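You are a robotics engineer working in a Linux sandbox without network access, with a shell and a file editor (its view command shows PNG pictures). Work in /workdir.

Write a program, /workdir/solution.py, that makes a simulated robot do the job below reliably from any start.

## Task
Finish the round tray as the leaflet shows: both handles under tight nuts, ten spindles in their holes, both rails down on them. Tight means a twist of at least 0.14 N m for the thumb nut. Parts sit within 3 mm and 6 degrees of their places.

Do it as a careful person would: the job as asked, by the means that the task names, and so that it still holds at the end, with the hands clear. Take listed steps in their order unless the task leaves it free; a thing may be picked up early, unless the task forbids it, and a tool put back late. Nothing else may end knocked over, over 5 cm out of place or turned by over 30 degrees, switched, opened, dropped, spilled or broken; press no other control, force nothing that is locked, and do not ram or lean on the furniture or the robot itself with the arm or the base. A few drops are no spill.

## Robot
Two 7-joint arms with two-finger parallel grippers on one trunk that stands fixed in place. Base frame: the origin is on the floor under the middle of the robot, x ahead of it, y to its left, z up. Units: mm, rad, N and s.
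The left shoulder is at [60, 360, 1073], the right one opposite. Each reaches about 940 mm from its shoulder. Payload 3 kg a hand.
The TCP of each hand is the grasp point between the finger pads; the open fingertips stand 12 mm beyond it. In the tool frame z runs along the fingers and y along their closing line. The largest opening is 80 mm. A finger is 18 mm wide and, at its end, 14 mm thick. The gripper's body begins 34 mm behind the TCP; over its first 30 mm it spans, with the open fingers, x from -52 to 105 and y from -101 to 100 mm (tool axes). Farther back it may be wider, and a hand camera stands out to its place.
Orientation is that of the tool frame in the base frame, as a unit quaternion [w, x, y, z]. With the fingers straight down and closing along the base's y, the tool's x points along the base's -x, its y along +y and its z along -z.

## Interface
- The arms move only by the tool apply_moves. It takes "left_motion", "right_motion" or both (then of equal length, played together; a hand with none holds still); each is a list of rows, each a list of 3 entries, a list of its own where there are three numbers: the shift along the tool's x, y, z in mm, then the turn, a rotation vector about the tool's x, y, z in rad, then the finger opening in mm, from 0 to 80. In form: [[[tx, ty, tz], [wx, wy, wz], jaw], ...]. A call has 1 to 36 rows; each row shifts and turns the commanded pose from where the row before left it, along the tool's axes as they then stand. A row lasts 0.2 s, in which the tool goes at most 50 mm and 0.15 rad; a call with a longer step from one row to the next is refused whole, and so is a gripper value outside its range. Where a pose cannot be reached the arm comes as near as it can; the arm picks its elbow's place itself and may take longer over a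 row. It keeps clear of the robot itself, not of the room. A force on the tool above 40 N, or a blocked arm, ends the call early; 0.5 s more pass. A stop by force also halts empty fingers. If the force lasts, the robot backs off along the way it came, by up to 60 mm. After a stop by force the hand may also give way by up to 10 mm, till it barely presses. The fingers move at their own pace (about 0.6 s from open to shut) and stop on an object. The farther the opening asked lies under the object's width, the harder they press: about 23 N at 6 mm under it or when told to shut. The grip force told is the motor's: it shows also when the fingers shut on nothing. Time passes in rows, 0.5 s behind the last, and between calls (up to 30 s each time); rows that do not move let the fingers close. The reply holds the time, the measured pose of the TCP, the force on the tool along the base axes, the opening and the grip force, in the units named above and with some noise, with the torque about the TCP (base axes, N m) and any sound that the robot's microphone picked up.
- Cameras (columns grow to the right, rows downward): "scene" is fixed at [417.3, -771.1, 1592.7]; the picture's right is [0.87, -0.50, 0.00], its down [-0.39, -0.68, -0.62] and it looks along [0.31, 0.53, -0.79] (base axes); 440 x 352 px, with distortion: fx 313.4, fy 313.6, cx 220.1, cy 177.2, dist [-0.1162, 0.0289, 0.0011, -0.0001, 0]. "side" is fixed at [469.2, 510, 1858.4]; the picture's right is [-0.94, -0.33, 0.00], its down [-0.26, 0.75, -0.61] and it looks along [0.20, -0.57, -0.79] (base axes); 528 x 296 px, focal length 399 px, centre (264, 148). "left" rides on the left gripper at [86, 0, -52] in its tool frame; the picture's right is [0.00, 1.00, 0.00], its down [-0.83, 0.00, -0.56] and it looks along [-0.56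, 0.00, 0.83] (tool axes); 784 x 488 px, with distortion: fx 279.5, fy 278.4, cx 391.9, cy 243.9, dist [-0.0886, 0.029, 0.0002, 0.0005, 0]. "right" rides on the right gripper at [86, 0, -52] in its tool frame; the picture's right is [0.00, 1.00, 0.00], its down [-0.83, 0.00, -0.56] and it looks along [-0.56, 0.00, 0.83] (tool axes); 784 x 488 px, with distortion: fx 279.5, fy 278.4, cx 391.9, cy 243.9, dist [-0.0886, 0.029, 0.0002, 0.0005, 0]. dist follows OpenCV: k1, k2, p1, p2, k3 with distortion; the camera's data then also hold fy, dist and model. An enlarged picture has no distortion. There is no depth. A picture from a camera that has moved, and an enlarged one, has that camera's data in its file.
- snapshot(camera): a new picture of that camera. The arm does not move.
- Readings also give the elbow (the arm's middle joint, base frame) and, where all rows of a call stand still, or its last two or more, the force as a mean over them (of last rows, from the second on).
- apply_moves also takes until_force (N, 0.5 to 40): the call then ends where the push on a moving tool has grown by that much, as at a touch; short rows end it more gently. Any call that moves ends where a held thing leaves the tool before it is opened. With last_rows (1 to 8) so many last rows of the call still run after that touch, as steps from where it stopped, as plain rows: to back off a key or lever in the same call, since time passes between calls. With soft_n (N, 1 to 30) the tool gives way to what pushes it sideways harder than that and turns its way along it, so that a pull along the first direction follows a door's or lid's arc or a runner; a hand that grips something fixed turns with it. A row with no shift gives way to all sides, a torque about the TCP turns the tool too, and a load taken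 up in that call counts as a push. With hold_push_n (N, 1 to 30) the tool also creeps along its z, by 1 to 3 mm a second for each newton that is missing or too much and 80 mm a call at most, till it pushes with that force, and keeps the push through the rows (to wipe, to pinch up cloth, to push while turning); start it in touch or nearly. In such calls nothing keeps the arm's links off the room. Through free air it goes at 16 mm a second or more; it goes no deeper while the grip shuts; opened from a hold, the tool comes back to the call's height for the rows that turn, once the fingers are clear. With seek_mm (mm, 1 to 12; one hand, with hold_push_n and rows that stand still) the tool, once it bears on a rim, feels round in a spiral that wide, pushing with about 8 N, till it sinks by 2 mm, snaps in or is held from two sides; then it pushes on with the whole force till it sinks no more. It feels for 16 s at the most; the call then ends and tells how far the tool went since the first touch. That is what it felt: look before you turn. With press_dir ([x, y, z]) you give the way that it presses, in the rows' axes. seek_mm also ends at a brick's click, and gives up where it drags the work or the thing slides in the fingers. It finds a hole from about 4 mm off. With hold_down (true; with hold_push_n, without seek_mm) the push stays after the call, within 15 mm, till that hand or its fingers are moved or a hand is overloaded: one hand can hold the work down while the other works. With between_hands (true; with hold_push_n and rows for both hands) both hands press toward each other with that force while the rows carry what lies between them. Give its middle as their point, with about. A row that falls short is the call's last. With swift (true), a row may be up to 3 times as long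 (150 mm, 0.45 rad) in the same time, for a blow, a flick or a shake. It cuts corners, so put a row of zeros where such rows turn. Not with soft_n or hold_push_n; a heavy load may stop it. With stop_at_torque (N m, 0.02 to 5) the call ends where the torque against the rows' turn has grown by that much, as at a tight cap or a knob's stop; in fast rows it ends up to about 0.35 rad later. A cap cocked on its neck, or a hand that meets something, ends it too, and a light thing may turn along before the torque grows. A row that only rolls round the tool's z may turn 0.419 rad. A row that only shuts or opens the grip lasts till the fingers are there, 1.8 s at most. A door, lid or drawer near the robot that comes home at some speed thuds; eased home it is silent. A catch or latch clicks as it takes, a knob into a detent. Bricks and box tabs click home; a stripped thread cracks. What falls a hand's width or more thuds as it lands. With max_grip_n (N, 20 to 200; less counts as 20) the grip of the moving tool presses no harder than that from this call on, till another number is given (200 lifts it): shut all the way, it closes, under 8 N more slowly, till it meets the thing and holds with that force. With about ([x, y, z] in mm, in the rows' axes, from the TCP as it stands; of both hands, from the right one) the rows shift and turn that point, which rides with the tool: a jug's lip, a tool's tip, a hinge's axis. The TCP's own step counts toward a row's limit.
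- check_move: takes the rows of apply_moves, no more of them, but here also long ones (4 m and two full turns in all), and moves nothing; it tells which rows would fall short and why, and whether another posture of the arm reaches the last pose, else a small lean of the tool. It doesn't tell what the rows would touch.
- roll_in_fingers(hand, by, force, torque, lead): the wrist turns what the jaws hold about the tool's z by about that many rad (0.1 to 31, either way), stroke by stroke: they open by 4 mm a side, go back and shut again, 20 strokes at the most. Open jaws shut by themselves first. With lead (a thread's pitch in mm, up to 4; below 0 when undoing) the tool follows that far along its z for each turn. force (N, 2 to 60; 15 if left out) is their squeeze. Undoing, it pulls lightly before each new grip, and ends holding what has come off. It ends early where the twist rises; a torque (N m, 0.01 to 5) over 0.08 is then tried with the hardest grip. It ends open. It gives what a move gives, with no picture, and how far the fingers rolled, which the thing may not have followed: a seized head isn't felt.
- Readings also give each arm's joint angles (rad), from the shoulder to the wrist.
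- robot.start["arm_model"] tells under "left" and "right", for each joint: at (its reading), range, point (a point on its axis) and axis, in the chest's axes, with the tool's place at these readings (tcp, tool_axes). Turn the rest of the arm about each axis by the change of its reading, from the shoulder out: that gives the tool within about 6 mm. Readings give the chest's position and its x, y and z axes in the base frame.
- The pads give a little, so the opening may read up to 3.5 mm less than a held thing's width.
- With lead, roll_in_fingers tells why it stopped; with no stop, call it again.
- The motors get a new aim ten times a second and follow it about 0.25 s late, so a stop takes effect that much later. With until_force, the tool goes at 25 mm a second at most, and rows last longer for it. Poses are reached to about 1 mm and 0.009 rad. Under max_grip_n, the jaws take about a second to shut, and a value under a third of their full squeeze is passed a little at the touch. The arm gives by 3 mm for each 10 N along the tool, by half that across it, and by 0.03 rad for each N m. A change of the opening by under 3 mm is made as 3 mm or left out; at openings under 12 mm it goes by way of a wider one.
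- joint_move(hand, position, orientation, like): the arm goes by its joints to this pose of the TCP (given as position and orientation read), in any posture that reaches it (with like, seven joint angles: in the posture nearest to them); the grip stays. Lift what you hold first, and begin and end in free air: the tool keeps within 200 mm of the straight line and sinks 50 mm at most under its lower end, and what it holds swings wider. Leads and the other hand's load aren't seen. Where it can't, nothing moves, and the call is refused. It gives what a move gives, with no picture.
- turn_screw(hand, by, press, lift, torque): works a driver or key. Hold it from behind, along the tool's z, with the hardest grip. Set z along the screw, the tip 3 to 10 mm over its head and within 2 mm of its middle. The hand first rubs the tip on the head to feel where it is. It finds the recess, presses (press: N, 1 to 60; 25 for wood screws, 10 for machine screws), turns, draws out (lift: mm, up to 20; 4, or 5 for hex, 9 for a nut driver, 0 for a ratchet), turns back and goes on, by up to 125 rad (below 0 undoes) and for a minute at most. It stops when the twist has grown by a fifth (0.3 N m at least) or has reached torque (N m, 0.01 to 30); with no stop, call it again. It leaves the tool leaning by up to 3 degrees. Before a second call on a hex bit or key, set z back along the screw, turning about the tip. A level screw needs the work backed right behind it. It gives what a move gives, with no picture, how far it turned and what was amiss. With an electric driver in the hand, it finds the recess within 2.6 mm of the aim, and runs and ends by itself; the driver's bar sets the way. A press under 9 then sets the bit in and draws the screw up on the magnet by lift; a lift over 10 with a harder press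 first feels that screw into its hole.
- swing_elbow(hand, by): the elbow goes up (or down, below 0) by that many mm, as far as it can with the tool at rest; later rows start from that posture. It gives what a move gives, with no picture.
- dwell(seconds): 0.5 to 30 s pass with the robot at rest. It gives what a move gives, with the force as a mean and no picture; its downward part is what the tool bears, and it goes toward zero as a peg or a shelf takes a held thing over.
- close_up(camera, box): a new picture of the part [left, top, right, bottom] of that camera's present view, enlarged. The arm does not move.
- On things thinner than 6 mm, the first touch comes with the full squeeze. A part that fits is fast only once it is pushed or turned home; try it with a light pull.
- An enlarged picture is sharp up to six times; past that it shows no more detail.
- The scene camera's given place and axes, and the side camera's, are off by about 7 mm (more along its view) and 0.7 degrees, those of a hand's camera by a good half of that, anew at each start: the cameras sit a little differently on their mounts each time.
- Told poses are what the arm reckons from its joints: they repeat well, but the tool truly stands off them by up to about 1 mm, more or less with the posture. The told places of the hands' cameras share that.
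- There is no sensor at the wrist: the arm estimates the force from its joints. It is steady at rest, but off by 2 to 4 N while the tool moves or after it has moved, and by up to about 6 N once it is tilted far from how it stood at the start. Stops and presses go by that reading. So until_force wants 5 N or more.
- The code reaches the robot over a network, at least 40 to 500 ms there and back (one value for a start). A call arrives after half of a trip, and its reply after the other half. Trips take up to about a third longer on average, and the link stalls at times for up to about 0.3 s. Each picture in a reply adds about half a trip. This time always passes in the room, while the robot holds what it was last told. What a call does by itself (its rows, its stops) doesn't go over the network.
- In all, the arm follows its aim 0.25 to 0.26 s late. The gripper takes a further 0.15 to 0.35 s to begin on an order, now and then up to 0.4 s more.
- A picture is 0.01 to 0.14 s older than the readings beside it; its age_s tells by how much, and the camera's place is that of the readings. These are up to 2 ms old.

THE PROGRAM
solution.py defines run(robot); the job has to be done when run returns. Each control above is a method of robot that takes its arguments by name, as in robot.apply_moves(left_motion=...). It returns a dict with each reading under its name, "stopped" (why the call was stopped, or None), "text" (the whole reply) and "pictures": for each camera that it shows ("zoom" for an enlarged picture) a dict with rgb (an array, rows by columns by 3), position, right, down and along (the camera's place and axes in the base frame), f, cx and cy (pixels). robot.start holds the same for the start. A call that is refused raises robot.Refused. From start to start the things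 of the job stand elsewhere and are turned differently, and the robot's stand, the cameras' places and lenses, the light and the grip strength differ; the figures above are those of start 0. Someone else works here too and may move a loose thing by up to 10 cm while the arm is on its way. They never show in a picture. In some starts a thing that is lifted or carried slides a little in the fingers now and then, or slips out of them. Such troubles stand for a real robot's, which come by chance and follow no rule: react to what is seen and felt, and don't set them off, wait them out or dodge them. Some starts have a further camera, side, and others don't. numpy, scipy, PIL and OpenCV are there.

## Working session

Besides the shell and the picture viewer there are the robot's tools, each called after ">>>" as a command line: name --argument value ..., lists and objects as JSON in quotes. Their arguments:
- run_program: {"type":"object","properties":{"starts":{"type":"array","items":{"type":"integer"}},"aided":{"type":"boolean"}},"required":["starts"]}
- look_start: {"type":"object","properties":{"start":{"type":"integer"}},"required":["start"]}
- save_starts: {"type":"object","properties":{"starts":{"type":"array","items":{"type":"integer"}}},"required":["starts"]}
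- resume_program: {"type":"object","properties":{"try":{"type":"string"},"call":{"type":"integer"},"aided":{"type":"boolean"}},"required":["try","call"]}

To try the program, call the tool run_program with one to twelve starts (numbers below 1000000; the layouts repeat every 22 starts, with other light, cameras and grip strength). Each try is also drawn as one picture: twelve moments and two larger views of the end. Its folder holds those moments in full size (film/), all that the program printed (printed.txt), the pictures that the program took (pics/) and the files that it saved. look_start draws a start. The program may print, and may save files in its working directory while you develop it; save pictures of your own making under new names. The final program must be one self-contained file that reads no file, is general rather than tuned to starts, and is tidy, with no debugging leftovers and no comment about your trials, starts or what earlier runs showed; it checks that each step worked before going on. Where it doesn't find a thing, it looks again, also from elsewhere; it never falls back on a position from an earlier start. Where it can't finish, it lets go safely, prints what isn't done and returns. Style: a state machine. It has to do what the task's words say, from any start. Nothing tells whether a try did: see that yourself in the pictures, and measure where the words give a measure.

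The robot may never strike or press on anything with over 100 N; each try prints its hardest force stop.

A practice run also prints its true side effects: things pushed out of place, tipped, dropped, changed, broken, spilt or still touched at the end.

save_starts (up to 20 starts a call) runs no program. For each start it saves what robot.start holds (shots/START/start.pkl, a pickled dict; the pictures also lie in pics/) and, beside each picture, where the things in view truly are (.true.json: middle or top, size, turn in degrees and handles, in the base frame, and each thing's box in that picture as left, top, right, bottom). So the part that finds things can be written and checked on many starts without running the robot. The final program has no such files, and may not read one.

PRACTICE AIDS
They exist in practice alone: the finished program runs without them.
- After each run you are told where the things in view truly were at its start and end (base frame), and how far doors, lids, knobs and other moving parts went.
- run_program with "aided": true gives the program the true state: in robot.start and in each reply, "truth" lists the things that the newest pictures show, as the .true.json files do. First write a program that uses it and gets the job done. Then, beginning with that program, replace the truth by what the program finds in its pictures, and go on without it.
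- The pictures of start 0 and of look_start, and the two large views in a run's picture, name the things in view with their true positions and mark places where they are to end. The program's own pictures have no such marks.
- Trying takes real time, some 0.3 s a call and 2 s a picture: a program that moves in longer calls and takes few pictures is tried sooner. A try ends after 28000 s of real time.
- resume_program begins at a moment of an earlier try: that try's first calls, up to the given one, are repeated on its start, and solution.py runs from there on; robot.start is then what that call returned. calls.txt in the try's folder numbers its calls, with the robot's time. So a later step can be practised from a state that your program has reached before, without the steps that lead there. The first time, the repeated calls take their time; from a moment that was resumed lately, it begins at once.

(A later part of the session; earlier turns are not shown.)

View /tmp/a.png

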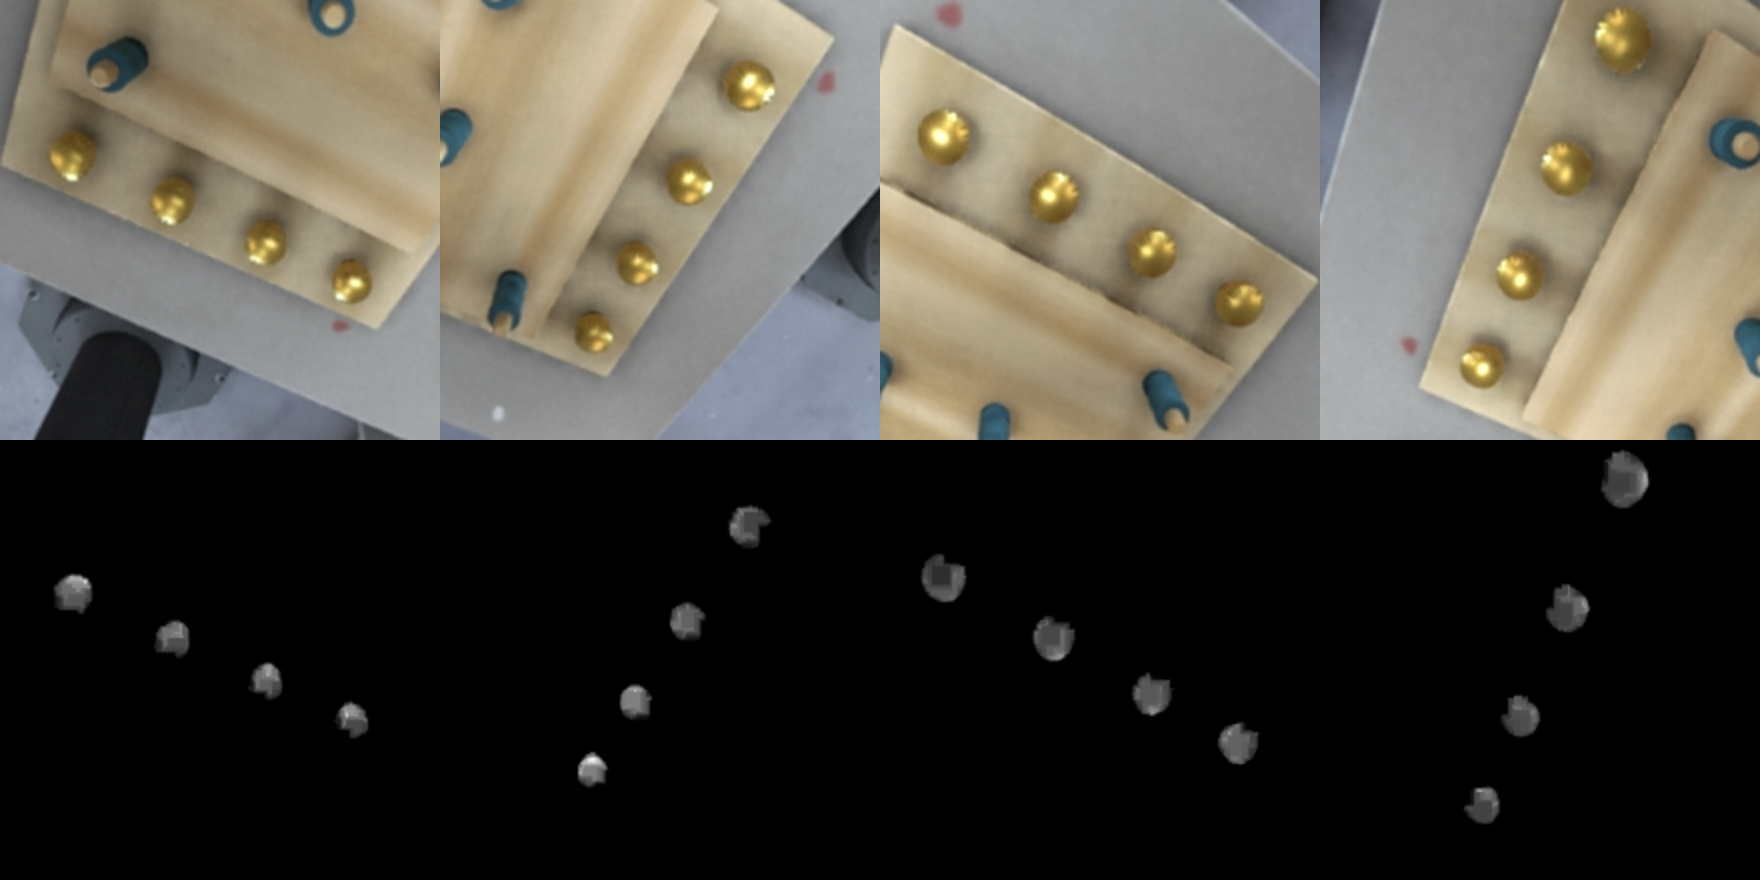

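```bash
cd /workdir/dev; wc -l src/*.py; cat src/1_geometry.py src/2_vision.py
```

```text
   88 src/1_geometry.py
  220 src/2_vision.py
  175 src/3_parts.py
  133 src/4_arm.py
  610 src/5_job.py
 1226 total
"""Finishes the round tray in the leaflet's order: handles, nuts, far spindles and rail, near spindles and rail.

The right arm does the work and sees with its hand camera; the left arm keeps out of the way.
Poses are 4 x 4 matrices in the base frame unless said otherwise. Units are mm, rad and N.
"""
from dataclasses import dataclass
from enum import Enum, auto
from itertools import product

import cv2
import numpy as np
from numpy.linalg import inv, norm
from scipy.spatial.transform import Rotation

# ---------------------------------------------------------------- geometry

SHOULDER = np.array([60.0, -360.0, 1073.0])
FINGERS_DOWN = np.diag([-1.0, 1.0, -1.0])
UP = np.array([0.0, 0.0, 1.0])


def turn(vector):
    return Rotation.from_rotvec(vector).as_matrix()


def pose(rotation, position=(0, 0, 0)):
    out = np.eye(4)
    out[:3, :3], out[:3, 3] = rotation, position
    return out


def flat(x, y, z, yaw=0.0):
    return pose(turn([0, 0, yaw]), (x, y, z))


def nudge(six):
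    """The pose given by a shift and a rotation vector."""
    return pose(turn(six[3:]), six[:3])


def offset(start, end):
    """The shift and the rotation vector that lead from one pose to another, in the axes of the first."""
    step = inv(start) @ end
    return np.concatenate([step[:3, 3], Rotation.from_matrix(step[:3, :3]).as_rotvec()])


def carry(frame, points):
    return np.asarray(points, float) @ frame[:3, :3].T + frame[:3, 3]


def raised(frame, height):
    return flat(0, 0, height) @ frame


def heading(frame):
    return np.arctan2(frame[1, 0], frame[0, 0])


def bearing(point):
    """The direction in which a point lies from the right shoulder."""
    return np.arctan2(point[1] - SHOULDER[1], point[0] - SHOULDER[0])


def tool_at(position, yaw, lean=(0, 0)):
    """Fingers down, turned by yaw, then leaning so that they point along the level vector lean."""
    return pose(turn([lean[1], -lean[0], 0]) @ turn([0, 0, yaw]) @ FINGERS_DOWN, position)


def yaw_and_lean(tool):
    """The inverse of tool_at, with the yaw counted so that the wrist need not pass its stop."""
    along = tool[:3, 2]
    level = max(np.hypot(along[0], along[1]), 1e-9)
    lean = along[:2] / level * np.arctan2(level, -along[2])
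    yaw = heading(turn([-lean[1], lean[0], 0]) @ tool[:3, :3] @ FINGERS_DOWN)
    stop = bearing(tool[:3, 3]) - 2.3
    return stop + (yaw - stop) % (2 * np.pi), lean


def ring(radius, z=0.0, count=32, centre=(0, 0)):
    angles = np.arange(count) * 2 * np.pi / count
    return np.column_stack([centre[0] + radius * np.cos(angles), centre[1] + radius * np.sin(angles),
                            np.full(count, float(z))])


def block(xs, ys, zs):
    return np.array(list(product(xs, ys, zs)), float)


# ---------------------------------------------------------------- seeing

CAMERA = pose(turn([0, -np.arcsin(0.5626), 0]) @ turn([0, 0, np.pi / 2]), (86.5, 0, -52.15))


class Shape:
    """Convex solids and level rims. Each has a tone: the mix of red, green and blue that falls at its outline.

    A solid with no tone only hides what is behind it."""

    def __init__(self, solids=(), rims=()):
        self.solids, self.rims = list(solids), list(rims)

    def clouds(self, where):
        return [carry(where, cloud) for cloud, _ in self.solids]


def finger_clouds(opening):
    """The fingers as convex solids in the tool's axes."""
    half, clouds = opening / 2, []
    for side in (1, -1):
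        clouds.append(block((-10, 10), (side * (half - 0.3), side * (half + 15)), (-11, 11.5)))
        clouds.append(np.vstack([block((-10, 10), (side * (half + 6), side * (half + 16)), (-8,)),
                                 block((-12, 12), (side * (half + 12), side * (half + 28)), (-28, -45))]))
    return clouds


class View:
    """A picture of the hand camera. The mount tells how the camera truly sits, against its told place."""

    def __init__(self, picture, mount, opening):
        u, _, vt = np.linalg.svd(np.column_stack([picture[axis] for axis in ('right', 'down', 'along')]))
        self.told = pose(u @ vt, picture['position'])
        self.tool = self.told @ inv(CAMERA)
        self.focal = np.array([picture['f'], picture.get('fy', picture['f'])])
        self.centre = np.array([picture['cx'], picture['cy']])
        self.dist = np.array(picture.get('dist', np.zeros(5)), float)
        self.rgb = np.asarray(picture['rgb'], np.float32)
        self.fingers = [carry(self.tool, cloud) for cloud in finger_clouds(opening)]
        self.remount(mount)

    def remount(self, mount):
        self.mount = mount
        self.inward = inv(self.told @ nudge(mount))

    def depth(self, points):
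        return carry(self.inward, points)[..., 2]

    def project(self, points):
        inside = carry(self.inward, points)
        x, y = (np.clip(inside[..., k] / np.maximum(inside[..., 2], 1.0), -8, 8) for k in (0, 1))
        k1, k2, p1, p2, k3 = self.dist
        r2 = np.minimum(x * x + y * y, 4.0)
        gain = 1 + r2 * (k1 + r2 * (k2 + r2 * k3))
        bent = np.stack([x * gain + 2 * p1 * x * y + p2 * (r2 + 2 * x * x),
                         y * gain + 2 * p2 * x * y + p1 * (r2 + 2 * y * y)], -1)
        return bent * self.focal + self.centre

    def clear_of(self, clouds, margin):
        """A mask that is 1 where none of the convex clouds shows, nor the picture's border."""
        mask = np.zeros(self.rgb.shape[:2], np.uint8)
        mask[3:-3, 3:-3] = 1
        for cloud in clouds:
            cv2.fillConvexPoly(mask, cv2.convexHull((self.project(cloud) * 16).astype(np.int32)), 0, shift=4)
        return cv2.erode(mask, np.ones((2 * margin + 1,) * 2, np.uint8))


def sample(image, pixels, way=cv2.INTER_LINEAR):
    pixels = np.atleast_2d(pixels[..., 0]).astype(np.float32), np.atleast_2d(pixels[..., 1]).astype(np.float32)
    return cv2.remap(image, *pixels, way, borderMode=cv2.BORDER_CONSTANT)


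def lit(mask, pixels):
    return sample(mask, pixels, cv2.INTER_NEAREST)[0] > 0 if len(pixels) else np.zeros(0, bool)


def outline(view, shape, where, spacing=4.0):
    """The points of a shape that lie on its outline in a view, with the outline's normals and tones there."""
    clouds, pieces = shape.clouds(where), []
    beside = view.clear_of(clouds, 0)
    for (cloud, tone), placed in zip(shape.solids, clouds):
        if tone is None:
            continue
        pixels = view.project(placed)
        order = cv2.convexHull(pixels.astype(np.float32), returnPoints=False).ravel()
        sides = pixels[np.roll(order, -1)] - pixels[order]
        lengths = np.maximum(norm(sides, axis=1), 1e-9)
        ends = np.cumsum(lengths)
        marks = np.arange(spacing / 2, min(ends[-1], 4000), spacing)
        side = np.searchsorted(ends, marks)
        share = ((ends[side] - marks) / lengths[side])[:, None]
        points = cloud[order[side]] * share + cloud[np.roll(order, -1)[side]] * (1 - share)
        normals = sides[side, ::-1] * (1, -1) / lengths[side, None]
        pieces.append((points, normals, tone, lit(beside, view.project(carry(where, points)) + 1.5 * normals)))
    if shape.rims:
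        level = shape.rims[0][0][0, 2]
        bare = view.clear_of([c for (own, _), c in zip(shape.solids, clouds) if own[:, 2].min() > level - 0.5], 1)
    for loop, tone in shape.rims:
        pixels = view.project(carry(where, loop))
        along = np.roll(pixels, -1, 0) - np.roll(pixels, 1, 0)
        normals = along[:, ::-1] * (1, -1) / np.maximum(norm(along, axis=1), 1e-9)[:, None]
        pieces.append((loop, normals * np.sign(((pixels - pixels.mean(0)) * normals).sum()), tone, lit(bare, pixels)))
    return [np.vstack(column) for column in zip(*[(points[keep], normals[keep], np.tile(tone, (keep.sum(), 1)))
                                                  for points, normals, tone, keep in pieces])]


def edges(view, pixels, normals, tones, reach):
    """How far along each normal the edge lies at which the tone falls, and whether there is one."""
    step = max(0.4, reach / 16)
    half = int(np.ceil(reach / step)) + 3
    offsets = np.arange(-half, half + 1) * step
    across = normals[:, ::-1] * (1, -1)
    lines = pixels[:, None] + offsets[None, :, None] * normals[:, None]
    last = np.array(view.rgb.shape[1::-1]) - 2.5
    colour = sum(sample(view.rgb, np.clip(lines + shift * across[:, None], 1.5, last), cv2.INTER_CUBIC)
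                 for shift in (-1, 0, 1)) / 3
    level = (colour * tones[:, None]).sum(2)
    fall = (level[:, :-4] + level[:, 1:-3] - level[:, 3:-1] - level[:, 4:]) / (6 * step)
    offsets = offsets[2:-2]
    peak = (fall[:, 1:-1] >= fall[:, :-2]) & (fall[:, 1:-1] > fall[:, 2:])
    merit = peak * fall[:, 1:-1] * (1 - 0.5 * (offsets[1:-1] / (reach + step)) ** 2)
    best, rows = merit.argmax(1) + 1, np.arange(len(pixels))
    before, top, after = (fall[rows, best + k] for k in (-1, 0, 1))
    between = np.clip(0.5 * (before - after) / np.minimum(before - 2 * top + after, -1e-6), -1, 1)
    return offsets[best] + step * between, merit.max(1) > 0.6 + 0.012 * colour.mean(2).max(1)


def fit(views, shape, guess, spread, reach=3.0, hiders=(), about=None, play=None):
    """Moves the guess till the shape's outline lies on the edges, which are sought within reach mm at first.

    The spread tells how far it may shift along and turn about the axes of the pose about (else: level axes).
    With play, the views' mount is moved too. Returns the pose and the share of the outline that is borne out."""
    about = flat(*guess[:3, 3]) if about is None else about
    local = inv(about) @ guess
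    spread = np.maximum(np.concatenate([spread, () if play is None else play]), 1e-6)
    change, share, mount = np.zeros(len(spread)), 0.0, views[0].mount
    masks = [view.clear_of([*view.fingers, *hiders], 2) for view in views]

    def placed(values):
        if play is not None:
            for view in views:
                view.remount(mount + values[6:])
        return about @ nudge(values[:6]) @ local

    def misses(values):
        where = placed(values)
        return np.concatenate([(view.project(carry(where, points)) * normals).sum(1) - edge
                               for view, points, normals, edge in seen])

    for span in [*np.geomspace(reach, 0.6, 6), 0.6]:
        where, seen, found, width = placed(change), [], [], []
        for view, mask in zip(views, masks):
            points, normals, tones = outline(view, shape, where)
            pixels, depths = view.project(carry(where, points)), view.depth(carry(where, points))
            keep = lit(mask, pixels) & (depths > 20)
            if keep.sum() >= 6:
                band = max(span * view.focal[0] / np.median(depths[keep]), 1.5)
                offsets, clear = edges(view, pixels[keep], normals[keep], tones[keep], band)
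                seen.append((view, points[keep], normals[keep], (pixels * normals).sum(1)[keep] + offsets))
                found.append(clear)
                width.append(np.full(len(clear), band))
        if not seen:
            return guess, 0.0
        found, width, miss = np.concatenate(found), np.concatenate(width), misses(change)
        slope = np.column_stack([(misses(change + 1e-4 * unit) - miss) / 1e-4 for unit in np.eye(len(change))])
        step = np.zeros(len(change))
        for softness in (1.0, 0.5, 0.3, 0.3):
            weight = found / (1 + ((miss + slope @ step) / (softness * width)) ** 2) ** 2 / (0.8 * width) ** 2
            step = np.linalg.solve(slope.T @ (slope * weight[:, None]) + np.diag(spread ** -2.0),
                                   -slope.T @ (weight * miss) - change / spread ** 2)
        change = change + step
        share = float(np.mean(found & (abs(miss + slope @ step) < 0.6 * width)))
    return placed(change), share


class Cuts:
    """Level cuts through the room round a point, each telling how much the views show of a tint there."""

    def __init__(self, views, tint, middle, half, pitch):
        self.pitch, self.made = pitch, {}
        steps = np.arange(-half, half + pitch, pitch)
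        self.grid = np.stack(np.meshgrid(middle[0] + steps, middle[1] + steps, indexing='ij'), -1)
        self.sources = [(view, tint(view.rgb).astype(np.float32), view.clear_of(view.fingers, 3)) for view in views]

    def cut(self, z):
        z = 2 * round(z / 2)
        if z not in self.made:
            points = np.dstack([self.grid, np.full(self.grid.shape[:2], z)])
            total, weights = 0.0, 0.0
            for view, image, mask in self.sources:
                pixels, rays = view.project(points), points - view.told[:3, 3]
                steep = np.clip(-rays[..., 2] / norm(rays, axis=-1) - 0.45, 0, 0.3)
                weight = sample(mask, pixels, cv2.INTER_NEAREST) * steep
                total, weights = total + weight * sample(image, pixels), weights + weight
            self.made[z] = (total / np.maximum(weights, 0.15)).astype(np.float32)
        return self.made[z]

    def mean_at(self, points):
        """For each place of the grid, the mean tint at these points, whose x and y count from that place."""
        size, total = len(self.grid), np.zeros(self.grid.shape[:2], np.float32)
        for x, y, z in points:
            i, j = round(x / self.pitch), round(y / self.pitch)
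            total[max(-i, 0):size - max(i, 0), max(-j, 0):size - max(j, 0)] += \
                self.cut(z)[max(i, 0):size - max(-i, 0), max(j, 0):size - max(-j, 0)]
        return total / len(points)

    def matches(self, stencils, least, apart):
        """The places where a stencil fits, best first. A stencil is a pose, points within it and points round it."""
        best, which = np.zeros(self.grid.shape[:2], np.float32), np.zeros(self.grid.shape[:2], int)
        for index, (frame, within, around) in enumerate(stencils):
            score = self.mean_at(carry(frame, within)) - self.mean_at(carry(frame, around))
            which[score > best] = index
            best = np.maximum(best, score)
        smooth = cv2.GaussianBlur(best, (0, 0), 1.5) * (best > least)
        while smooth.any():
            spot = np.unravel_index(smooth.argmax(), best.shape)
            yield flat(*self.grid[spot], 0) @ stencils[which[spot]][0], best[spot]
            smooth[norm(self.grid - self.grid[spot], axis=-1) < apart] = 0
```

```bash
cd /workdir/dev; cat src/3_parts.py src/4_arm.py
```

```text
# ---------------------------------------------------------------- the kit

DARK, PALE = (-0.33, -0.34, -0.33), (0.33, 0.34, 0.33)
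TEAL, BRASS, PIN = (-1.0, 0.4, 0.0), (0.35, 0.0, -1.0), (0.6, 0.0, -1.0)

# The tray's own frame lies in the middle of its top, with x toward the far row of holes.
TRAY_RADIUS, TRAY_HEIGHT, HOLE_RING = 160.0, 39.5, 143.0
ROW = np.radians([-40, -20, 0, 20, 40])
HOLES = [(side * HOLE_RING * np.cos(angle), side * HOLE_RING * np.sin(angle)) for side in (1, -1) for angle in ROW]
TRAY_HOLES = [(ring(4.25, 0, 24, hole), DARK) for hole in HOLES]
TRAY_EDGE = [(ring(TRAY_RADIUS, 0, 200), PALE)]


def turned(profile, tone):
    return [(np.vstack([ring(*lower), ring(*upper)]), tone) for lower, upper in zip(profile, profile[1:])]


def spindle_shape(lower_pin):
    """About its middle, along z."""
    half = [(8, 0), (7.8, 3.7), (6.45, 10.3), (7.95, 12), (7.95, 17)]
    pin = [(4, 17), (4, 27), (3, 28)]
    solids = turned(half, TEAL) + turned([(r, -z) for r, z in half], TEAL) + turned(pin, None)
    return Shape(solids + (turned([(r, -z) for r, z in pin], PIN) if lower_pin else []))


def handle_shape():
    """From the middle between its feet, along x."""
    solids = [(np.vstack([ring(10.9, z, 32, (side * x, 0)) for z in (0, 2.5) for x in (36, 59)]), DARK)
              for side in (1, -1)]
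    path = [(34, 2.5, 0)] + [(15 + 19 * np.cos(a), 14.3 + 19 * np.sin(a), a) for a in np.linspace(0, np.pi / 2, 5)]
    path += [(-x, z, np.pi - a) for x, z, a in path[::-1]]
    hoops = [carry(pose(turn([0, -a, 0]), (x, 0, z)), ring(5, 0, 16)) for x, z, a in path]
    solids += [(np.vstack(pair), DARK) for pair in zip(hoops, hoops[1:])]
    return Shape(solids, [(ring(3.75, 2.5, 24, (side * 58, 0)), PALE) for side in (1, -1)])


def rail_shape():
    """From under its middle hole, with x out of the bend."""
    def at(angle, radius=HOLE_RING):
        return radius * np.cos(angle) - HOLE_RING, radius * np.sin(angle)

    angles = np.radians(np.linspace(-42, 42, 17))
    cuts = [np.array([(*at(a, HOLE_RING + w), z) for w in (-9.9, 9.9) for z in (0.7, 13.3)]) for a in angles]
    solids = [(np.vstack(pair), DARK) for pair in zip(cuts, cuts[1:])]
    solids += [(np.vstack([ring(9.9, z, 32, at(a)) for z in (0.7, 13.3)]), DARK) for a in angles[[0, -1]]]
    return Shape(solids, [(ring(4.7, 13.5, 24, at(a)), DARK) for a in ROW])


def nut_shape():
    """From its underside, along z."""
    return Shape(turned([(7, 0), (7, 4.5), (10, 7.5), (10, 17), (6.5, 20), (1, 21)], BRASS))


def ramp(value, low, high):
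    return np.clip((value - low) / (high - low), 0, 1)


def ratio(rgb, upper, lower):
    return np.log((rgb[..., upper] + 8) / (rgb[..., lower] + 8))


def white(rgb):
    return rgb[..., 2] / 255


def dark(rgb):
    green = cv2.GaussianBlur(rgb[..., 1], (0, 0), 1) + 1
    return ramp(green / cv2.morphologyEx(green, cv2.MORPH_CLOSE, np.ones((61, 61))), 0.8, 0.45)


def teal(rgb):
    return ramp(ratio(rgb, 1, 0), 0.0, 0.25) * ramp(ratio(rgb, 2, 1), -0.4, -0.25)


def brass(rgb):
    yellow = ramp(np.minimum(ratio(rgb, 0, 2), ratio(rgb, 1, 2)), 0.6, 0.95)
    return cv2.morphologyEx(yellow, cv2.MORPH_CLOSE, np.ones((9, 9)))


def every(degrees, span=360):
    return np.radians(np.arange(0, span, degrees))


@dataclass(eq=False)
class Kind:
    name: str
    shape: Shape            # as it shows where it rests
    held: Shape             # as it shows in the air
    tint: object            # tells for each pixel how like the part's colour it is
    sure: float             # the share of its outline that must be borne out
    rests: list             # how it can rest: a pose, the turns that differ, and the levels over the table
    apart: float            # the least distance between two of them
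    alike: list             # the turns that leave it the same
    grips: list             # where the tool may be, in its own axes, and how much that is disliked
    width: float            # the opening that is read when it is held
    jaw: float              # the opening with which it is approached and let go
    entry: float            # how far over its seat it first meets it
    wobble: tuple           # how far it is apt to lean in the fingers, along and about their closing line

    def stencils(self, rest, turns, level):
        """For each turn: its pose, the middles of its solids, and points close round its footprint."""
        clouds = [cloud for cloud, tone in self.shape.solids if tone is not None]
        within = np.array([cloud.mean(0) for cloud in clouds])
        footprint = np.full((300, 300), 255, np.uint8)
        for cloud in clouds:
            corners = (carry(rest, cloud)[:, :2] + 150).round().astype(np.int32)
            cv2.fillConvexPoly(footprint, cv2.convexHull(corners), 0)
        grown = (cv2.distanceTransform(footprint, cv2.DIST_L2, 5) < 6).astype(np.uint8)
        border = cv2.findContours(grown, cv2.RETR_EXTERNAL, cv2.CHAIN_APPROX_NONE)[0][0][:, 0] - 150.0
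        border = border[::max(len(border) // 20, 8)]
        middles = carry(rest, within)
        nearest = norm(border[:, None] - middles[None, :, :2], axis=2).argmin(1)
        around = carry(inv(rest), np.column_stack([border, middles[nearest, 2]]))
        return [(flat(0, 0, level, yaw) @ rest, within, around) for yaw in turns]


BOARD, HOLDER = 9.0, 21.0
LEVELS = (0.0, BOARD, HOLDER, TRAY_HEIGHT)
ROUND = [flat(0, 0, 0, yaw) for yaw in every(15)]

HANDLE = Kind(
    'handle', handle_shape(), handle_shape(), dark, sure=0.72, apart=25, width=9.4, jaw=30, entry=15,
    wobble=(0.04, 0.03), rests=[(flat(0, 0, 0), every(5, 180), LEVELS)],
    alike=[flat(0, 0, 0), flat(0, 0, 0, np.pi)], grips=[(tool_at((0, 0, 34), 0), 0)])
NUT = Kind(
    'nut', nut_shape(), nut_shape(), brass, sure=0.62, apart=18, width=19.3, jaw=31, entry=5,
    wobble=(0.005, 0.015), rests=[(flat(0, 0, 0), [0], LEVELS)],
    alike=ROUND, grips=[(tool_at((0, 0, 17), 0), 0)])
SPINDLE = Kind(
    'spindle', spindle_shape(False), spindle_shape(True), teal, sure=0.75, apart=15, width=15.1, jaw=28, entry=11,
    wobble=(0.005, 0.06), rests=[(flat(0, 0, 17), [0], [HOLDER])],
    alike=ROUND, grips=[(tool_at((0, 0, 12), 0), 0)])
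RAIL = Kind(
    'rail', rail_shape(), rail_shape(), dark, sure=0.76, apart=22, width=20.2, jaw=32, entry=11,
    wobble=(0.007, 0.03), rests=[(flat(0, 0, 0), every(4), LEVELS)],
    alike=[flat(0, 0, 0)],
    grips=[(tool_at((HOLE_RING * (np.cos(a) - 1), HOLE_RING * np.sin(a), 15.5), a + np.pi / 2), 2 * abs(a))
           for a in np.radians([0, -10, 10, -20, 20])])
KINDS = (HANDLE, NUT, SPINDLE, RAIL)

NUT_SET_ON, NUT_DOWN, PITCH, NUT_TWIST = 10.0, 4.0, 1.0, 0.145


@dataclass(eq=False)
class Part:
    kind: Kind
    pose: np.ndarray

    @property
    def at(self):
        return self.pose[:3, 3]


@dataclass(eq=False)
class Seat:
    name: str
    kind: Kind
    place: np.ndarray       # in the tray's frame
    filled: bool = False
    done: bool = False
    tries: int = 0


def leaflet():
    """The seats in the order in which the leaflet fills them."""
    sides = (('left', 122), ('right', -122))
    seats = [Seat(f'{side} handle', HANDLE, flat(0, y, 0)) for side, y in sides]
    seats += [Seat(f'{row} {side} nut', NUT, flat(x, y, NUT_SET_ON))
              for row, x in (('near', -58), ('far', 58)) for side, y in sides]
    for row, holes, yaw in (('far', HOLES[:5], 0), ('near', HOLES[5:], np.pi)):
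        seats += [Seat(f'{row} spindle {k + 1}', SPINDLE, flat(*hole, 17)) for k, hole in enumerate(holes)]
        seats.append(Seat(f'{row} rail', RAIL, flat(*holes[2], 34, yaw)))
    return seats


# ---------------------------------------------------------------- the arm

class Arm:
    """One arm. It keeps track of the commanded pose and turns goals into rows."""

    def __init__(self, robot, side):
        self.robot, self.side, self.jaw = robot, side, 80.0
        self.read(robot.start)

    def read(self, reply, aim=None):
        w, x, y, z = reply[self.side + '_orientation']
        self.tool = pose(Rotation.from_quat([x, y, z, w]).as_matrix(), reply[self.side + '_position'])
        self.width = reply[self.side + '_width']
        self.stopped = reply['stopped']
        self.astray = aim is not None and (bool(self.stopped) or norm(offset(aim, self.tool)[:3]) > 4)
        self.aim = self.tool if aim is None or self.astray else aim @ nudge(0.4 * offset(aim, self.tool))

    def play(self, steps, jaws, **guard):
        """Plays steps (shift and turn) with their openings, one a row. Tells whether the arm got to the end."""
        for first in range(0, len(steps), 36):
            rows, aim = [], self.aim
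            for step, jaw in zip(steps[first:first + 36], jaws[first:]):
                rows.append([step[:3].tolist(), step[3:].tolist(), float(jaw)])
                aim = aim @ nudge(step)
            self.jaw = rows[-1][2]
            self.read(self.robot.apply_moves(**{self.side + '_motion': rows}, **guard), aim)
            if self.astray:
                return False
        return True

    def move(self, *goals, step=30.0, jaw=None, rest=0, **guard):
        """Goes to the goals one after the other, along straight lines, and then rests for so many rows."""
        steps, aim = [], self.aim
        for goal in goals:
            start, end = (np.hstack([frame[:3, 3], *yaw_and_lean(frame)]) for frame in (aim, goal))
            way = end - start
            count = int(np.ceil(max(norm(way[:3]) / step, (abs(way[3]) + norm(way[4:])) / 0.13, 1)))
            for at in np.linspace(start, end, count + 1)[1:]:
                exact = offset(aim, tool_at(at[:3], at[3], at[4:]))
                steps.append(np.concatenate([exact[:3].round(1), exact[3:].round(3)]))
                aim = aim @ nudge(steps[-1])
        steps += [np.zeros(6)] * rest
        return self.play(steps, [self.jaw if jaw is None else jaw] * len(steps), **guard)

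    def set_jaw(self, jaw, **guard):
        return self.move(jaw=jaw, rest=2, **guard)


# ---------------------------------------------------------------- choosing how to hold

FINGERTIPS = 13.0


def hand_boxes(jaw):
    """The hand in the tool's axes, as the low and the high corners of boxes."""
    half = jaw / 2
    finger = [((-9.5, half, -11), (9.5, half + 14.5, FINGERTIPS)), ((-12, half + 5, -34), (12, half + 26, -11))]
    other = [((x0, -y1, z0), (x1, -y0, z1)) for (x0, y0, z0), (x1, y1, z1) in finger]
    body, back = ((-20, -105, -112), (20, 105, -34)), ((-52, -18, -100), (-20, 18, -45))
    camera, wrist = ((20, -15, -100), (105, 15, -49)), ((-48, -90, -260), (48, 90, -105))
    return np.array([*finger, *other, body, back, camera, wrist], float)


def lowest(tool, jaw):
    """The height of the hand's lowest point."""
    return tool[2, 3] + (hand_boxes(jaw) * tool[2, :3]).min(1).sum(1).min()


def stretch(tool):
    """How far the arm is stretched, from the shoulder to the wrist."""
    way = tool[:3, 3] - 207 * tool[:3, 2] - SHOULDER
    along = way @ tool[:3, 2]
    return np.hypot(along, norm(way - along * tool[:3, 2]) - 88)


def strain(tool):
    """How awkward a pose is for the arm: endless where it is out of reach."""
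    length = stretch(tool)
    if length > 706 or tool[2, 2] > -0.3:
        return np.inf
    yaw, lean = yaw_and_lean(tool)
    roll = yaw - bearing(tool[:3, 3])
    if not -1.9 < roll < 3.55:
        return np.inf
    return 4 * norm(lean) + 0.05 * abs(roll - 1.5) + 0.06 * max(length - 694, 0)


def crowding(tool, jaw, obstacles, target):
    """How close the hand comes to the obstacles on its way down, and how much they hide the target."""
    boxes = hand_boxes(jaw)
    points = carry(inv(tool), np.vstack([obstacles[obstacles[:, 2] > tool[2, 3] - 70 + rise] - rise * UP
                                         for rise in (0, 15, 30, 50)]))[:, None]
    gap = norm(np.maximum(np.maximum(boxes[:, 0] - points, points - boxes[:, 1]), 0), axis=2).min(initial=50)
    if gap < 2.5:
        return np.inf
    sight = carry(raised(tool, 20), CAMERA[:3, 3]) - target
    along = (obstacles - target) @ sight / norm(sight)
    beside = norm(np.cross(obstacles - target, sight / norm(sight)), axis=1)[along > 12].min(initial=50)
    return 0.025 * max(11 - gap, 0) ** 2 + 0.1 * max(12 - beside, 0)


def best_turn(kind, where, grip, floor, obstacles):
    """Of the turns that leave the part the same, the one that suits a grip best, after its cost."""
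    near = obstacles[norm(obstacles - where[:3, 3], axis=1) < 220]
    tools = [(where @ alike @ grip, alike) for alike in kind.alike]
    options = [(strain(tool), tool, alike) for tool, alike in tools if lowest(tool, kind.jaw) > floor + 1.5]
    best = np.inf, None
    for cost, tool, alike in sorted(options, key=lambda option: option[0]):
        if cost < best[0]:
            cost += crowding(tool, kind.jaw, near, carry(tool, (0, 0, 10)))
            best = (cost, alike) if cost < best[0] else best
    return best


def plan_grasp(part, seat, obstacles):
    """The best grip for taking a part and, where a seat's pose is given, for setting it down there.

    Returns the part's pose and the seat's turn as that grip counts them, and the grip; None if there is none."""
    kind, best = part.kind, (np.inf, None)
    floor = np.vstack(kind.shape.clouds(part.pose))[:, 2].min()
    pitches = sorted(np.arange(-11, 12) * 0.06, key=abs)
    for pitch, (plain, dislike), flip in product(pitches, kind.grips, (0, np.pi)):
        if 4 * abs(pitch) + dislike > best[0] or (flip and len(kind.alike) > 1):
            continue
        grip = plain @ flat(0, 0, 0, flip) @ nudge([0, 0, 0, 0, pitch, 0])
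        taking, alike = best_turn(kind, part.pose, grip, floor, obstacles)
        if taking + dislike < best[0]:
            setting, twist = (0, None) if seat is None else best_turn(kind, seat, grip, -np.inf, obstacles)
            if taking + setting + dislike < best[0]:
                best = taking + setting + dislike, (part.pose @ alike, twist, grip)
    return best[1]
```

```bash
cd /workdir/dev; sed -n 1,330p src/5_job.py
```

```text
# ---------------------------------------------------------------- the job

class State(Enum):
    PARK_LEFT = auto()
    FIND_TRAY = auto()
    CALIBRATE = auto()
    CHOOSE = auto()
    SEARCH = auto()
    SLIDE_TRAY = auto()
    PICK = auto()
    SLIDE_HOLDER = auto()
    LIFT = auto()
    PLACE = auto()
    CHECK = auto()
    RUN_DOWN = auto()
    TIGHTEN = auto()
    INSPECT = auto()
    LEAVE = auto()


LOOKOUTS = [(620, -300), (560, 0), (560, -600), (420, -300)]
STATIONS = [(-70, 280), (-20, -300), (0, 0), (0, 150), (0, -150), (-60, -500), (-140, 400)]
MOST_TRIES, MOST_STEPS = 6, 500
STROKE = 0.72
FALL = PITCH * STROKE / np.pi


class Job:
    """Each state is a method that does one step, checks it, and returns the next state."""

    def __init__(self, robot):
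        self.robot, self.arm = robot, Arm(robot, 'right')
        self.mount = np.zeros(6)
        self.tray = self.home = None
        self.seats, self.loose = leaflet(), []
        self.seat = self.part = self.grip = self.twist = self.hold = None
        self.leads, self.searches = [], 0
        self.tray_slid, self.holder_slid = np.zeros(3), np.zeros(3)
        self.shift = self.anchor = None
        self.slides = self.inspections = 0

    def run(self):
        state, steps = State.PARK_LEFT, 0
        try:
            while state is not State.LEAVE and steps < MOST_STEPS:
                state, steps = getattr(self, state.name.lower())(), steps + 1
        except self.robot.Refused as refusal:
            print(f'The robot refused a call: {refusal}')
        self.leave()

    # ---- what is known

    @property
    def table(self):
        return self.tray[2, 3] - TRAY_HEIGHT

    def seated(self, but=None):
        return [Part(seat.kind, self.tray @ seat.place) for seat in self.seats if seat.filled and seat is not but]

    def loose_of(self, kind):
        return [part for part in self.loose if part.kind is kind]

    def racked(self):
        """The spindles that stand in their holder."""
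        return [part for part in self.loose_of(SPINDLE) if abs(part.pose[2, 2]) > 0.97 and part.at[2] < self.tray[2, 3] + 8]

    def missing(self, kind):
        return sum(seat.kind is kind and not seat.filled for seat in self.seats) - len(self.loose_of(kind))

    def tray_shape(self, rims, kinds):
        """The tray with all that is seated on it, of which only the given kinds count as its outline."""
        return Shape([(carry(seat.place, cloud), tone if seat.kind in kinds else None)
                      for seat in self.seats if seat.filled for cloud, tone in seat.kind.shape.solids], rims)

    def others(self, where):
        """The solids of the parts round the one at this pose."""
        return [cloud for part in self.loose + self.seated() if 8 < norm(part.at - where[:3, 3]) < 260
                for cloud in part.kind.shape.clouds(part.pose)]

    def hiders(self, where):
        """What may hide a part at this pose."""
        board = carry(self.tray, np.vstack([ring(TRAY_RADIUS, z, 64) for z in (0, -12)]))
        return self.others(where) + ([board] if norm((where - self.tray)[:2, 3]) > TRAY_RADIUS else [])

    def obstacles(self, but):
        """Points on the tray's top, on the plate in which the spindles stand, and on all parts but one."""
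        clouds = [carry(self.tray, ring(radius, 0, int(radius * 0.8))) for radius in np.arange(8, TRAY_RADIUS + 1, 8)]
        if len(self.racked()) > 2:
            middle, size, degrees = cv2.minAreaRect(np.float32([part.at[:2] for part in self.racked()]))
            plate = block(*(np.linspace(-1, 1, 40) * (length / 2 + 28) for length in size), [HOLDER])
            clouds.append(carry(flat(*middle, self.table, np.radians(degrees)), plate))
        for part in self.loose + self.seated():
            clouds += part.kind.shape.clouds(part.pose) if norm(part.at - but.at) > 8 else []
        points = np.vstack(clouds)
        return points[np.unique((points / 2.5).round(), axis=0, return_index=True)[1]]

    # ---- looking

    def look(self):
        return View(self.robot.snapshot(camera='right')['pictures']['right'], self.mount, self.arm.width)

    def look_closer(self, view, point, half):
        """An enlarged picture of so many mm round a point, from where the view was taken."""
        size = np.array(view.rgb.shape[1::-1])
        reach = np.clip(half * view.focal[0] / view.depth(point), 42, size[1] / 2 - 1) * size / size[1]
        middle = np.clip(view.project(point), reach, size - reach)
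        box = [int(edge) for edge in (*(middle - reach), *(middle + reach))]
        return View(self.robot.close_up(camera='right', box=box)['pictures']['zoom'], self.mount, self.arm.width)

    def look_round(self, point):
        """Four views from over a point, or from as near to it as the arm reaches."""
        way = point[:2] - SHOULDER[:2]
        spot = [*(SHOULDER[:2] + way * np.clip(norm(way), 480, 770) / norm(way)), self.tray[2, 3] + 190]
        yaws = bearing(spot) + np.pi / 2 * np.arange(-1, 3)
        views = []
        for yaw in yaws if yaw_and_lean(self.arm.aim)[0] < yaws.mean() else yaws[::-1]:
            self.travel(tool_at(spot, yaw), jaw=80 if self.hold is None else None)
            views.append(self.look())
        return views

    def in_hand(self, view):
        return [] if self.hold is None else self.part.kind.held.clouds(view.tool @ self.hold)

    def seek_tray(self, views, middle, levels):
        """The tray's pose, roughly, from its white disc and the dark of its holes and of what is seated on it."""
        marks = [(*hole, 0) for hole in HOLES] + [cloud.mean(0) for cloud, _ in self.tray_shape([], ()).solids]
        stencils = [(flat(0, 0, z), ring(155, 0, 48), ring(167, 0, 48)) for z in levels]
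        for disc, _ in Cuts(views, white, middle, 420, 4).matches(stencils, 0.12, 100):
            turns = [disc @ flat(0, 0, 0, yaw) for yaw in every(1, 180) - np.pi / 2]
            places = np.array([carry(frame, marks) for frame in turns])
            spots = [cv2.GaussianBlur(dark(view.rgb).astype(np.float32), (0, 0), 4) for view in views]
            darkness = sum(sample(image, view.project(places)).sum(1) for image, view in zip(spots, views))
            return turns[darkness.argmax()]
        return None

    def follow_tray(self, views, reach=3.0):
        """Fits the tray where it was last seen. Tells whether it is still there."""
        hiders = self.in_hand(views[0]) + [cloud for part in self.loose for cloud in part.kind.shape.clouds(part.pose)]
        guess = flat(*self.tray[:2, 3], self.home[2, 3], heading(self.tray))
        found, whole = fit(views, self.tray_shape(TRAY_HOLES + TRAY_EDGE, [SPINDLE]), guess,
                           (reach, reach, 1.2, 0, 0, reach / 150), reach, hiders)
        _, marks = fit(views, self.tray_shape(TRAY_HOLES, [SPINDLE]), found, np.zeros(6), 1.0, hiders)
        there = whole > 0.7 and marks > 0.55
        if there:
            self.tray = found
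        return there

    def refind_tray(self):
        for aside in ((0, 0, 0), (-90, 0, 0), (0, 120, 0), (0, -120, 0)):
            views, last = self.look_round(self.tray[:3, 3] + aside), self.tray
            rough = self.seek_tray(views, last[:3, 3], [last[2, 3]])
            if rough is not None:
                self.tray = rough
                if self.follow_tray(views, 7.0) and self.follow_tray(views):
                    return True
                self.tray = last
        return False

    def refit(self, views, kind, guess, spread=(3, 3, 0.7, 0, 0, 0.05), doubt=1.0):
        """The best fit of a part near a guess, after its share."""
        hiders, best = self.hiders(guess), (0.0, guess)
        for reach in (4.0, 2.0, 7.0):
            found, share = fit(views, kind.shape, guess, spread, reach, hiders)
            best = (share, found) if share > best[0] else best
            if not kind.sure - doubt < best[0] < kind.sure + 0.12:
                break
        return best

    def follow_part(self, views, part):
        share, found = self.refit(views, part.kind, part.pose)
        if share > part.kind.sure - 0.1:
            part.pose = found
        return share > part.kind.sure - 0.1

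    def follow_hold(self, views, shape):
        """Fits the held part, which may have slid or pivoted between the fingers."""
        tool, kind = views[0].tool, self.part.kind
        guess, hiders = tool @ self.hold, self.others(tool @ self.hold)
        about = flat(*tool[:3, 3], yaw_and_lean(tool)[0])
        roll, pitch = kind.wobble
        starts = [(0, tilt, (1, 0.6, 0.3, roll, pitch, 0.008), 2.5) for tilt in (0, 0.13, -0.13, 0.26, -0.26)]
        starts += [(drop, 0, (3, 1, 3, 2 * roll, 0.12, 0.02), 3.5) for drop in (0, 3, 6, 10)]
        best, share = guess, 0.0
        for drop, tilt, spread, reach in starts:
            start = about @ nudge([0, 0, -drop, 0, tilt, 0]) @ inv(about) @ guess
            found, other = fit(views, shape, start, spread, reach, hiders, about)
            if other > share + 0.05:
                best, share = found, other
            if share > kind.sure + 0.14:
                break
        if share > kind.sure - 0.15:
            self.hold = inv(tool) @ best
        return share > kind.sure - 0.15

    def look_at_hold(self):
        views = [self.look()]
        if self.part.kind in (NUT, SPINDLE):
            views.append(self.look_closer(views[0], carry(views[0].tool, (0, 0, 12)), 30))
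        return views

    def sits(self, views, seat):
        """Whether the views show a part in the seat."""
        goal = self.tray @ seat.place
        share, found = self.refit(views, seat.kind, goal, (1, 1, 2, 0.04, 0.04, 0.01))
        miss = offset(goal, found)
        return bool(share > seat.kind.sure - 0.15 and norm(miss[:3]) < 2.4 and norm(miss[3:5]) < 0.09)

    def find(self, views, kind, middle):
        """Looks for missing parts of a kind that rest on something level."""
        cuts = Cuts(views, kind.tint, middle, 300, 2.5)
        for rest, turns, levels in kind.rests:
            if self.missing(kind) <= 0:
                return
            matches = [match for level in levels for match in
                       cuts.matches(kind.stencils(rest, turns, self.table + level), kind.sure - 0.18, kind.apart)]
            for guess, _ in sorted(matches, key=lambda match: -match[1])[:40]:
                known = [part.at for part in self.loose + self.seated() if part.kind is kind]
                if self.missing(kind) > 0 and all(norm((at - guess[:3, 3])[:2]) > kind.apart for at in known):
                    share, found = self.refit(views, kind, guess, doubt=0.2)
                    if share > kind.sure and all(norm((at - found[:3, 3])[:2]) > kind.apart / 2 for at in known):
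                        self.loose.append(Part(kind, found))

    def find_cocked(self, views, seat):
        """Looks for a part that hangs askew on its seat."""
        kind, goal = seat.kind, self.tray @ seat.place
        corners = np.vstack(kind.shape.clouds(goal))
        foot = flat(*goal[:2, 3], corners[:, 2].min())
        tilt = min(10 / norm(corners[:, :2] - goal[:2, 3], axis=1).max(), 0.3)
        tilts = [(0, 0, 0), *ring(tilt, 0, 8)]
        guesses = [foot @ pose(turn(way), (0, 0, kind.entry * lift)) @ inv(foot) @ goal
                   for way in tilts for lift in (0.2, 0.7)]
        fits = [fit(views, kind.shape, guess, (2, 2, 3, tilt / 2, tilt / 2, 0.02), 4.0, self.hiders(goal))
                for guess in guesses]
        found, share = max(fits, key=lambda result: result[1])
        if share > kind.sure:
            self.loose.append(Part(kind, found))

    # ---- moving

    def cruising(self, tool):
        """The pose, raised till the hand and what it holds pass over everything on the table."""
        bottom = min(lowest(tool, self.arm.jaw), tool[2, 3] - 45)
        return raised(tool, max(self.tray[2, 3] + 62 - bottom, 0))

    def travel(self, goal, jaw=None):
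        """Goes up, then over the goal, and stays at cruising height."""
        over = self.cruising(self.arm.aim)
        if over[2, 3] > self.arm.aim[2, 3] + 3 and not self.arm.move(over, step=18):
            return False
        return self.arm.move(self.cruising(goal), jaw=jaw, rest=3)

    def lower(self, goal, step=5.0, rest=2):
        return self.arm.move(goal, step=step, rest=rest, until_force=10)

    def holding(self):
        return abs(self.arm.width - self.part.kind.width) < 3.0

    def take_hold(self):
        """Looks twice on the way down to the chosen part, and shuts the fingers on it. Tells whether they hold it."""
        part, arm = self.part, self.arm
        if not self.travel(part.pose @ self.grip, jaw=part.kind.jaw):
            return False
        views = [self.look()]
        if not self.follow_part(views, part) or not self.lower(raised(part.pose @ self.grip, 30)):
            return False
        views.append(self.look())
        if not self.follow_part(views[1:], part):
            return False
        goal = part.pose @ self.grip
        if not (self.lower(raised(goal, 20), rest=0) and self.lower(goal, step=4)):
            return False
        arm.set_jaw(0)
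        if not self.holding():
            arm.set_jaw(part.kind.jaw)
            return False
        self.hold = nudge(offset(arm.tool, goal) * (1, 0, 1, 0, 1, 0)) @ inv(self.grip)
        return True

    def let_go(self):
        self.arm.move(self.arm.tool, rest=1)
        self.arm.set_jaw(max(self.part.kind.jaw, self.arm.width + 8))
        self.hold = None

    def lose(self, where):
        """Gives up the chosen part and has it looked for again."""
        if self.hold is not None:
            self.let_go()
        self.loose = [part for part in self.loose if part is not self.part]
        self.leads.append(where)
        return State.SEARCH

    def draw(self, slack):
        """Draws what is held along the table, and backs off to take the load off it. Returns the way gone."""
        start = self.arm.tool[:3, 3]
        self.arm.move(flat(*self.shift) @ self.arm.aim, step=3, rest=2, until_force=22)
        self.arm.move(flat(*-slack * self.shift / norm(self.shift)) @ self.arm.tool, rest=1)
        return (self.arm.tool[:3, 3] - start) * (1, 1, 0)

    def choose_grasp(self, part, seat=None):
        """Plans how to hold a part. One that is to be pushed away must still be in reach there."""
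        away = flat(0 if self.shift is None else max(self.shift[0], 0), 0, 0)
        goal = None if seat is None else self.tray @ seat.place
        plan = plan_grasp(Part(part.kind, away @ part.pose), goal, self.obstacles(part))
        if plan is not None:
            self.part, part.pose, self.twist, self.grip = part, inv(away) @ plan[0], *plan[1:]
        return plan is not None

    # ---- the states

    def park_left(self):
        left = Arm(self.robot, 'left')
        left.move(pose(left.tool[:3, :3], SHOULDER * (1, -1, 1) + (340, 60, -20)))
        return State.FIND_TRAY

    def find_tray(self):
        height = SHOULDER[2] - 20
        for x, y in LOOKOUTS:
            views = []
            for aside in (-130, 130):
                self.arm.move(tool_at((x, y + aside, height), 0), rest=2)
                views.append(self.look())
            self.tray = self.seek_tray(views, (x + 130, y), height - np.arange(150, 420, 8))
            if self.tray is not None:
                return State.CALIBRATE
        return State.LEAVE

    def calibrate(self):
        """Finds how the camera sits on the hand, from upright and leaning views of the tray."""
        views = self.look_round(self.tray[:3, 3])
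        for spot, lean in (((-40, -40, 140), (0, -0.35)), ((-20, 0, 140), (0.4, 0)), ((-40, 40, 140), (0, 0.35))):
```

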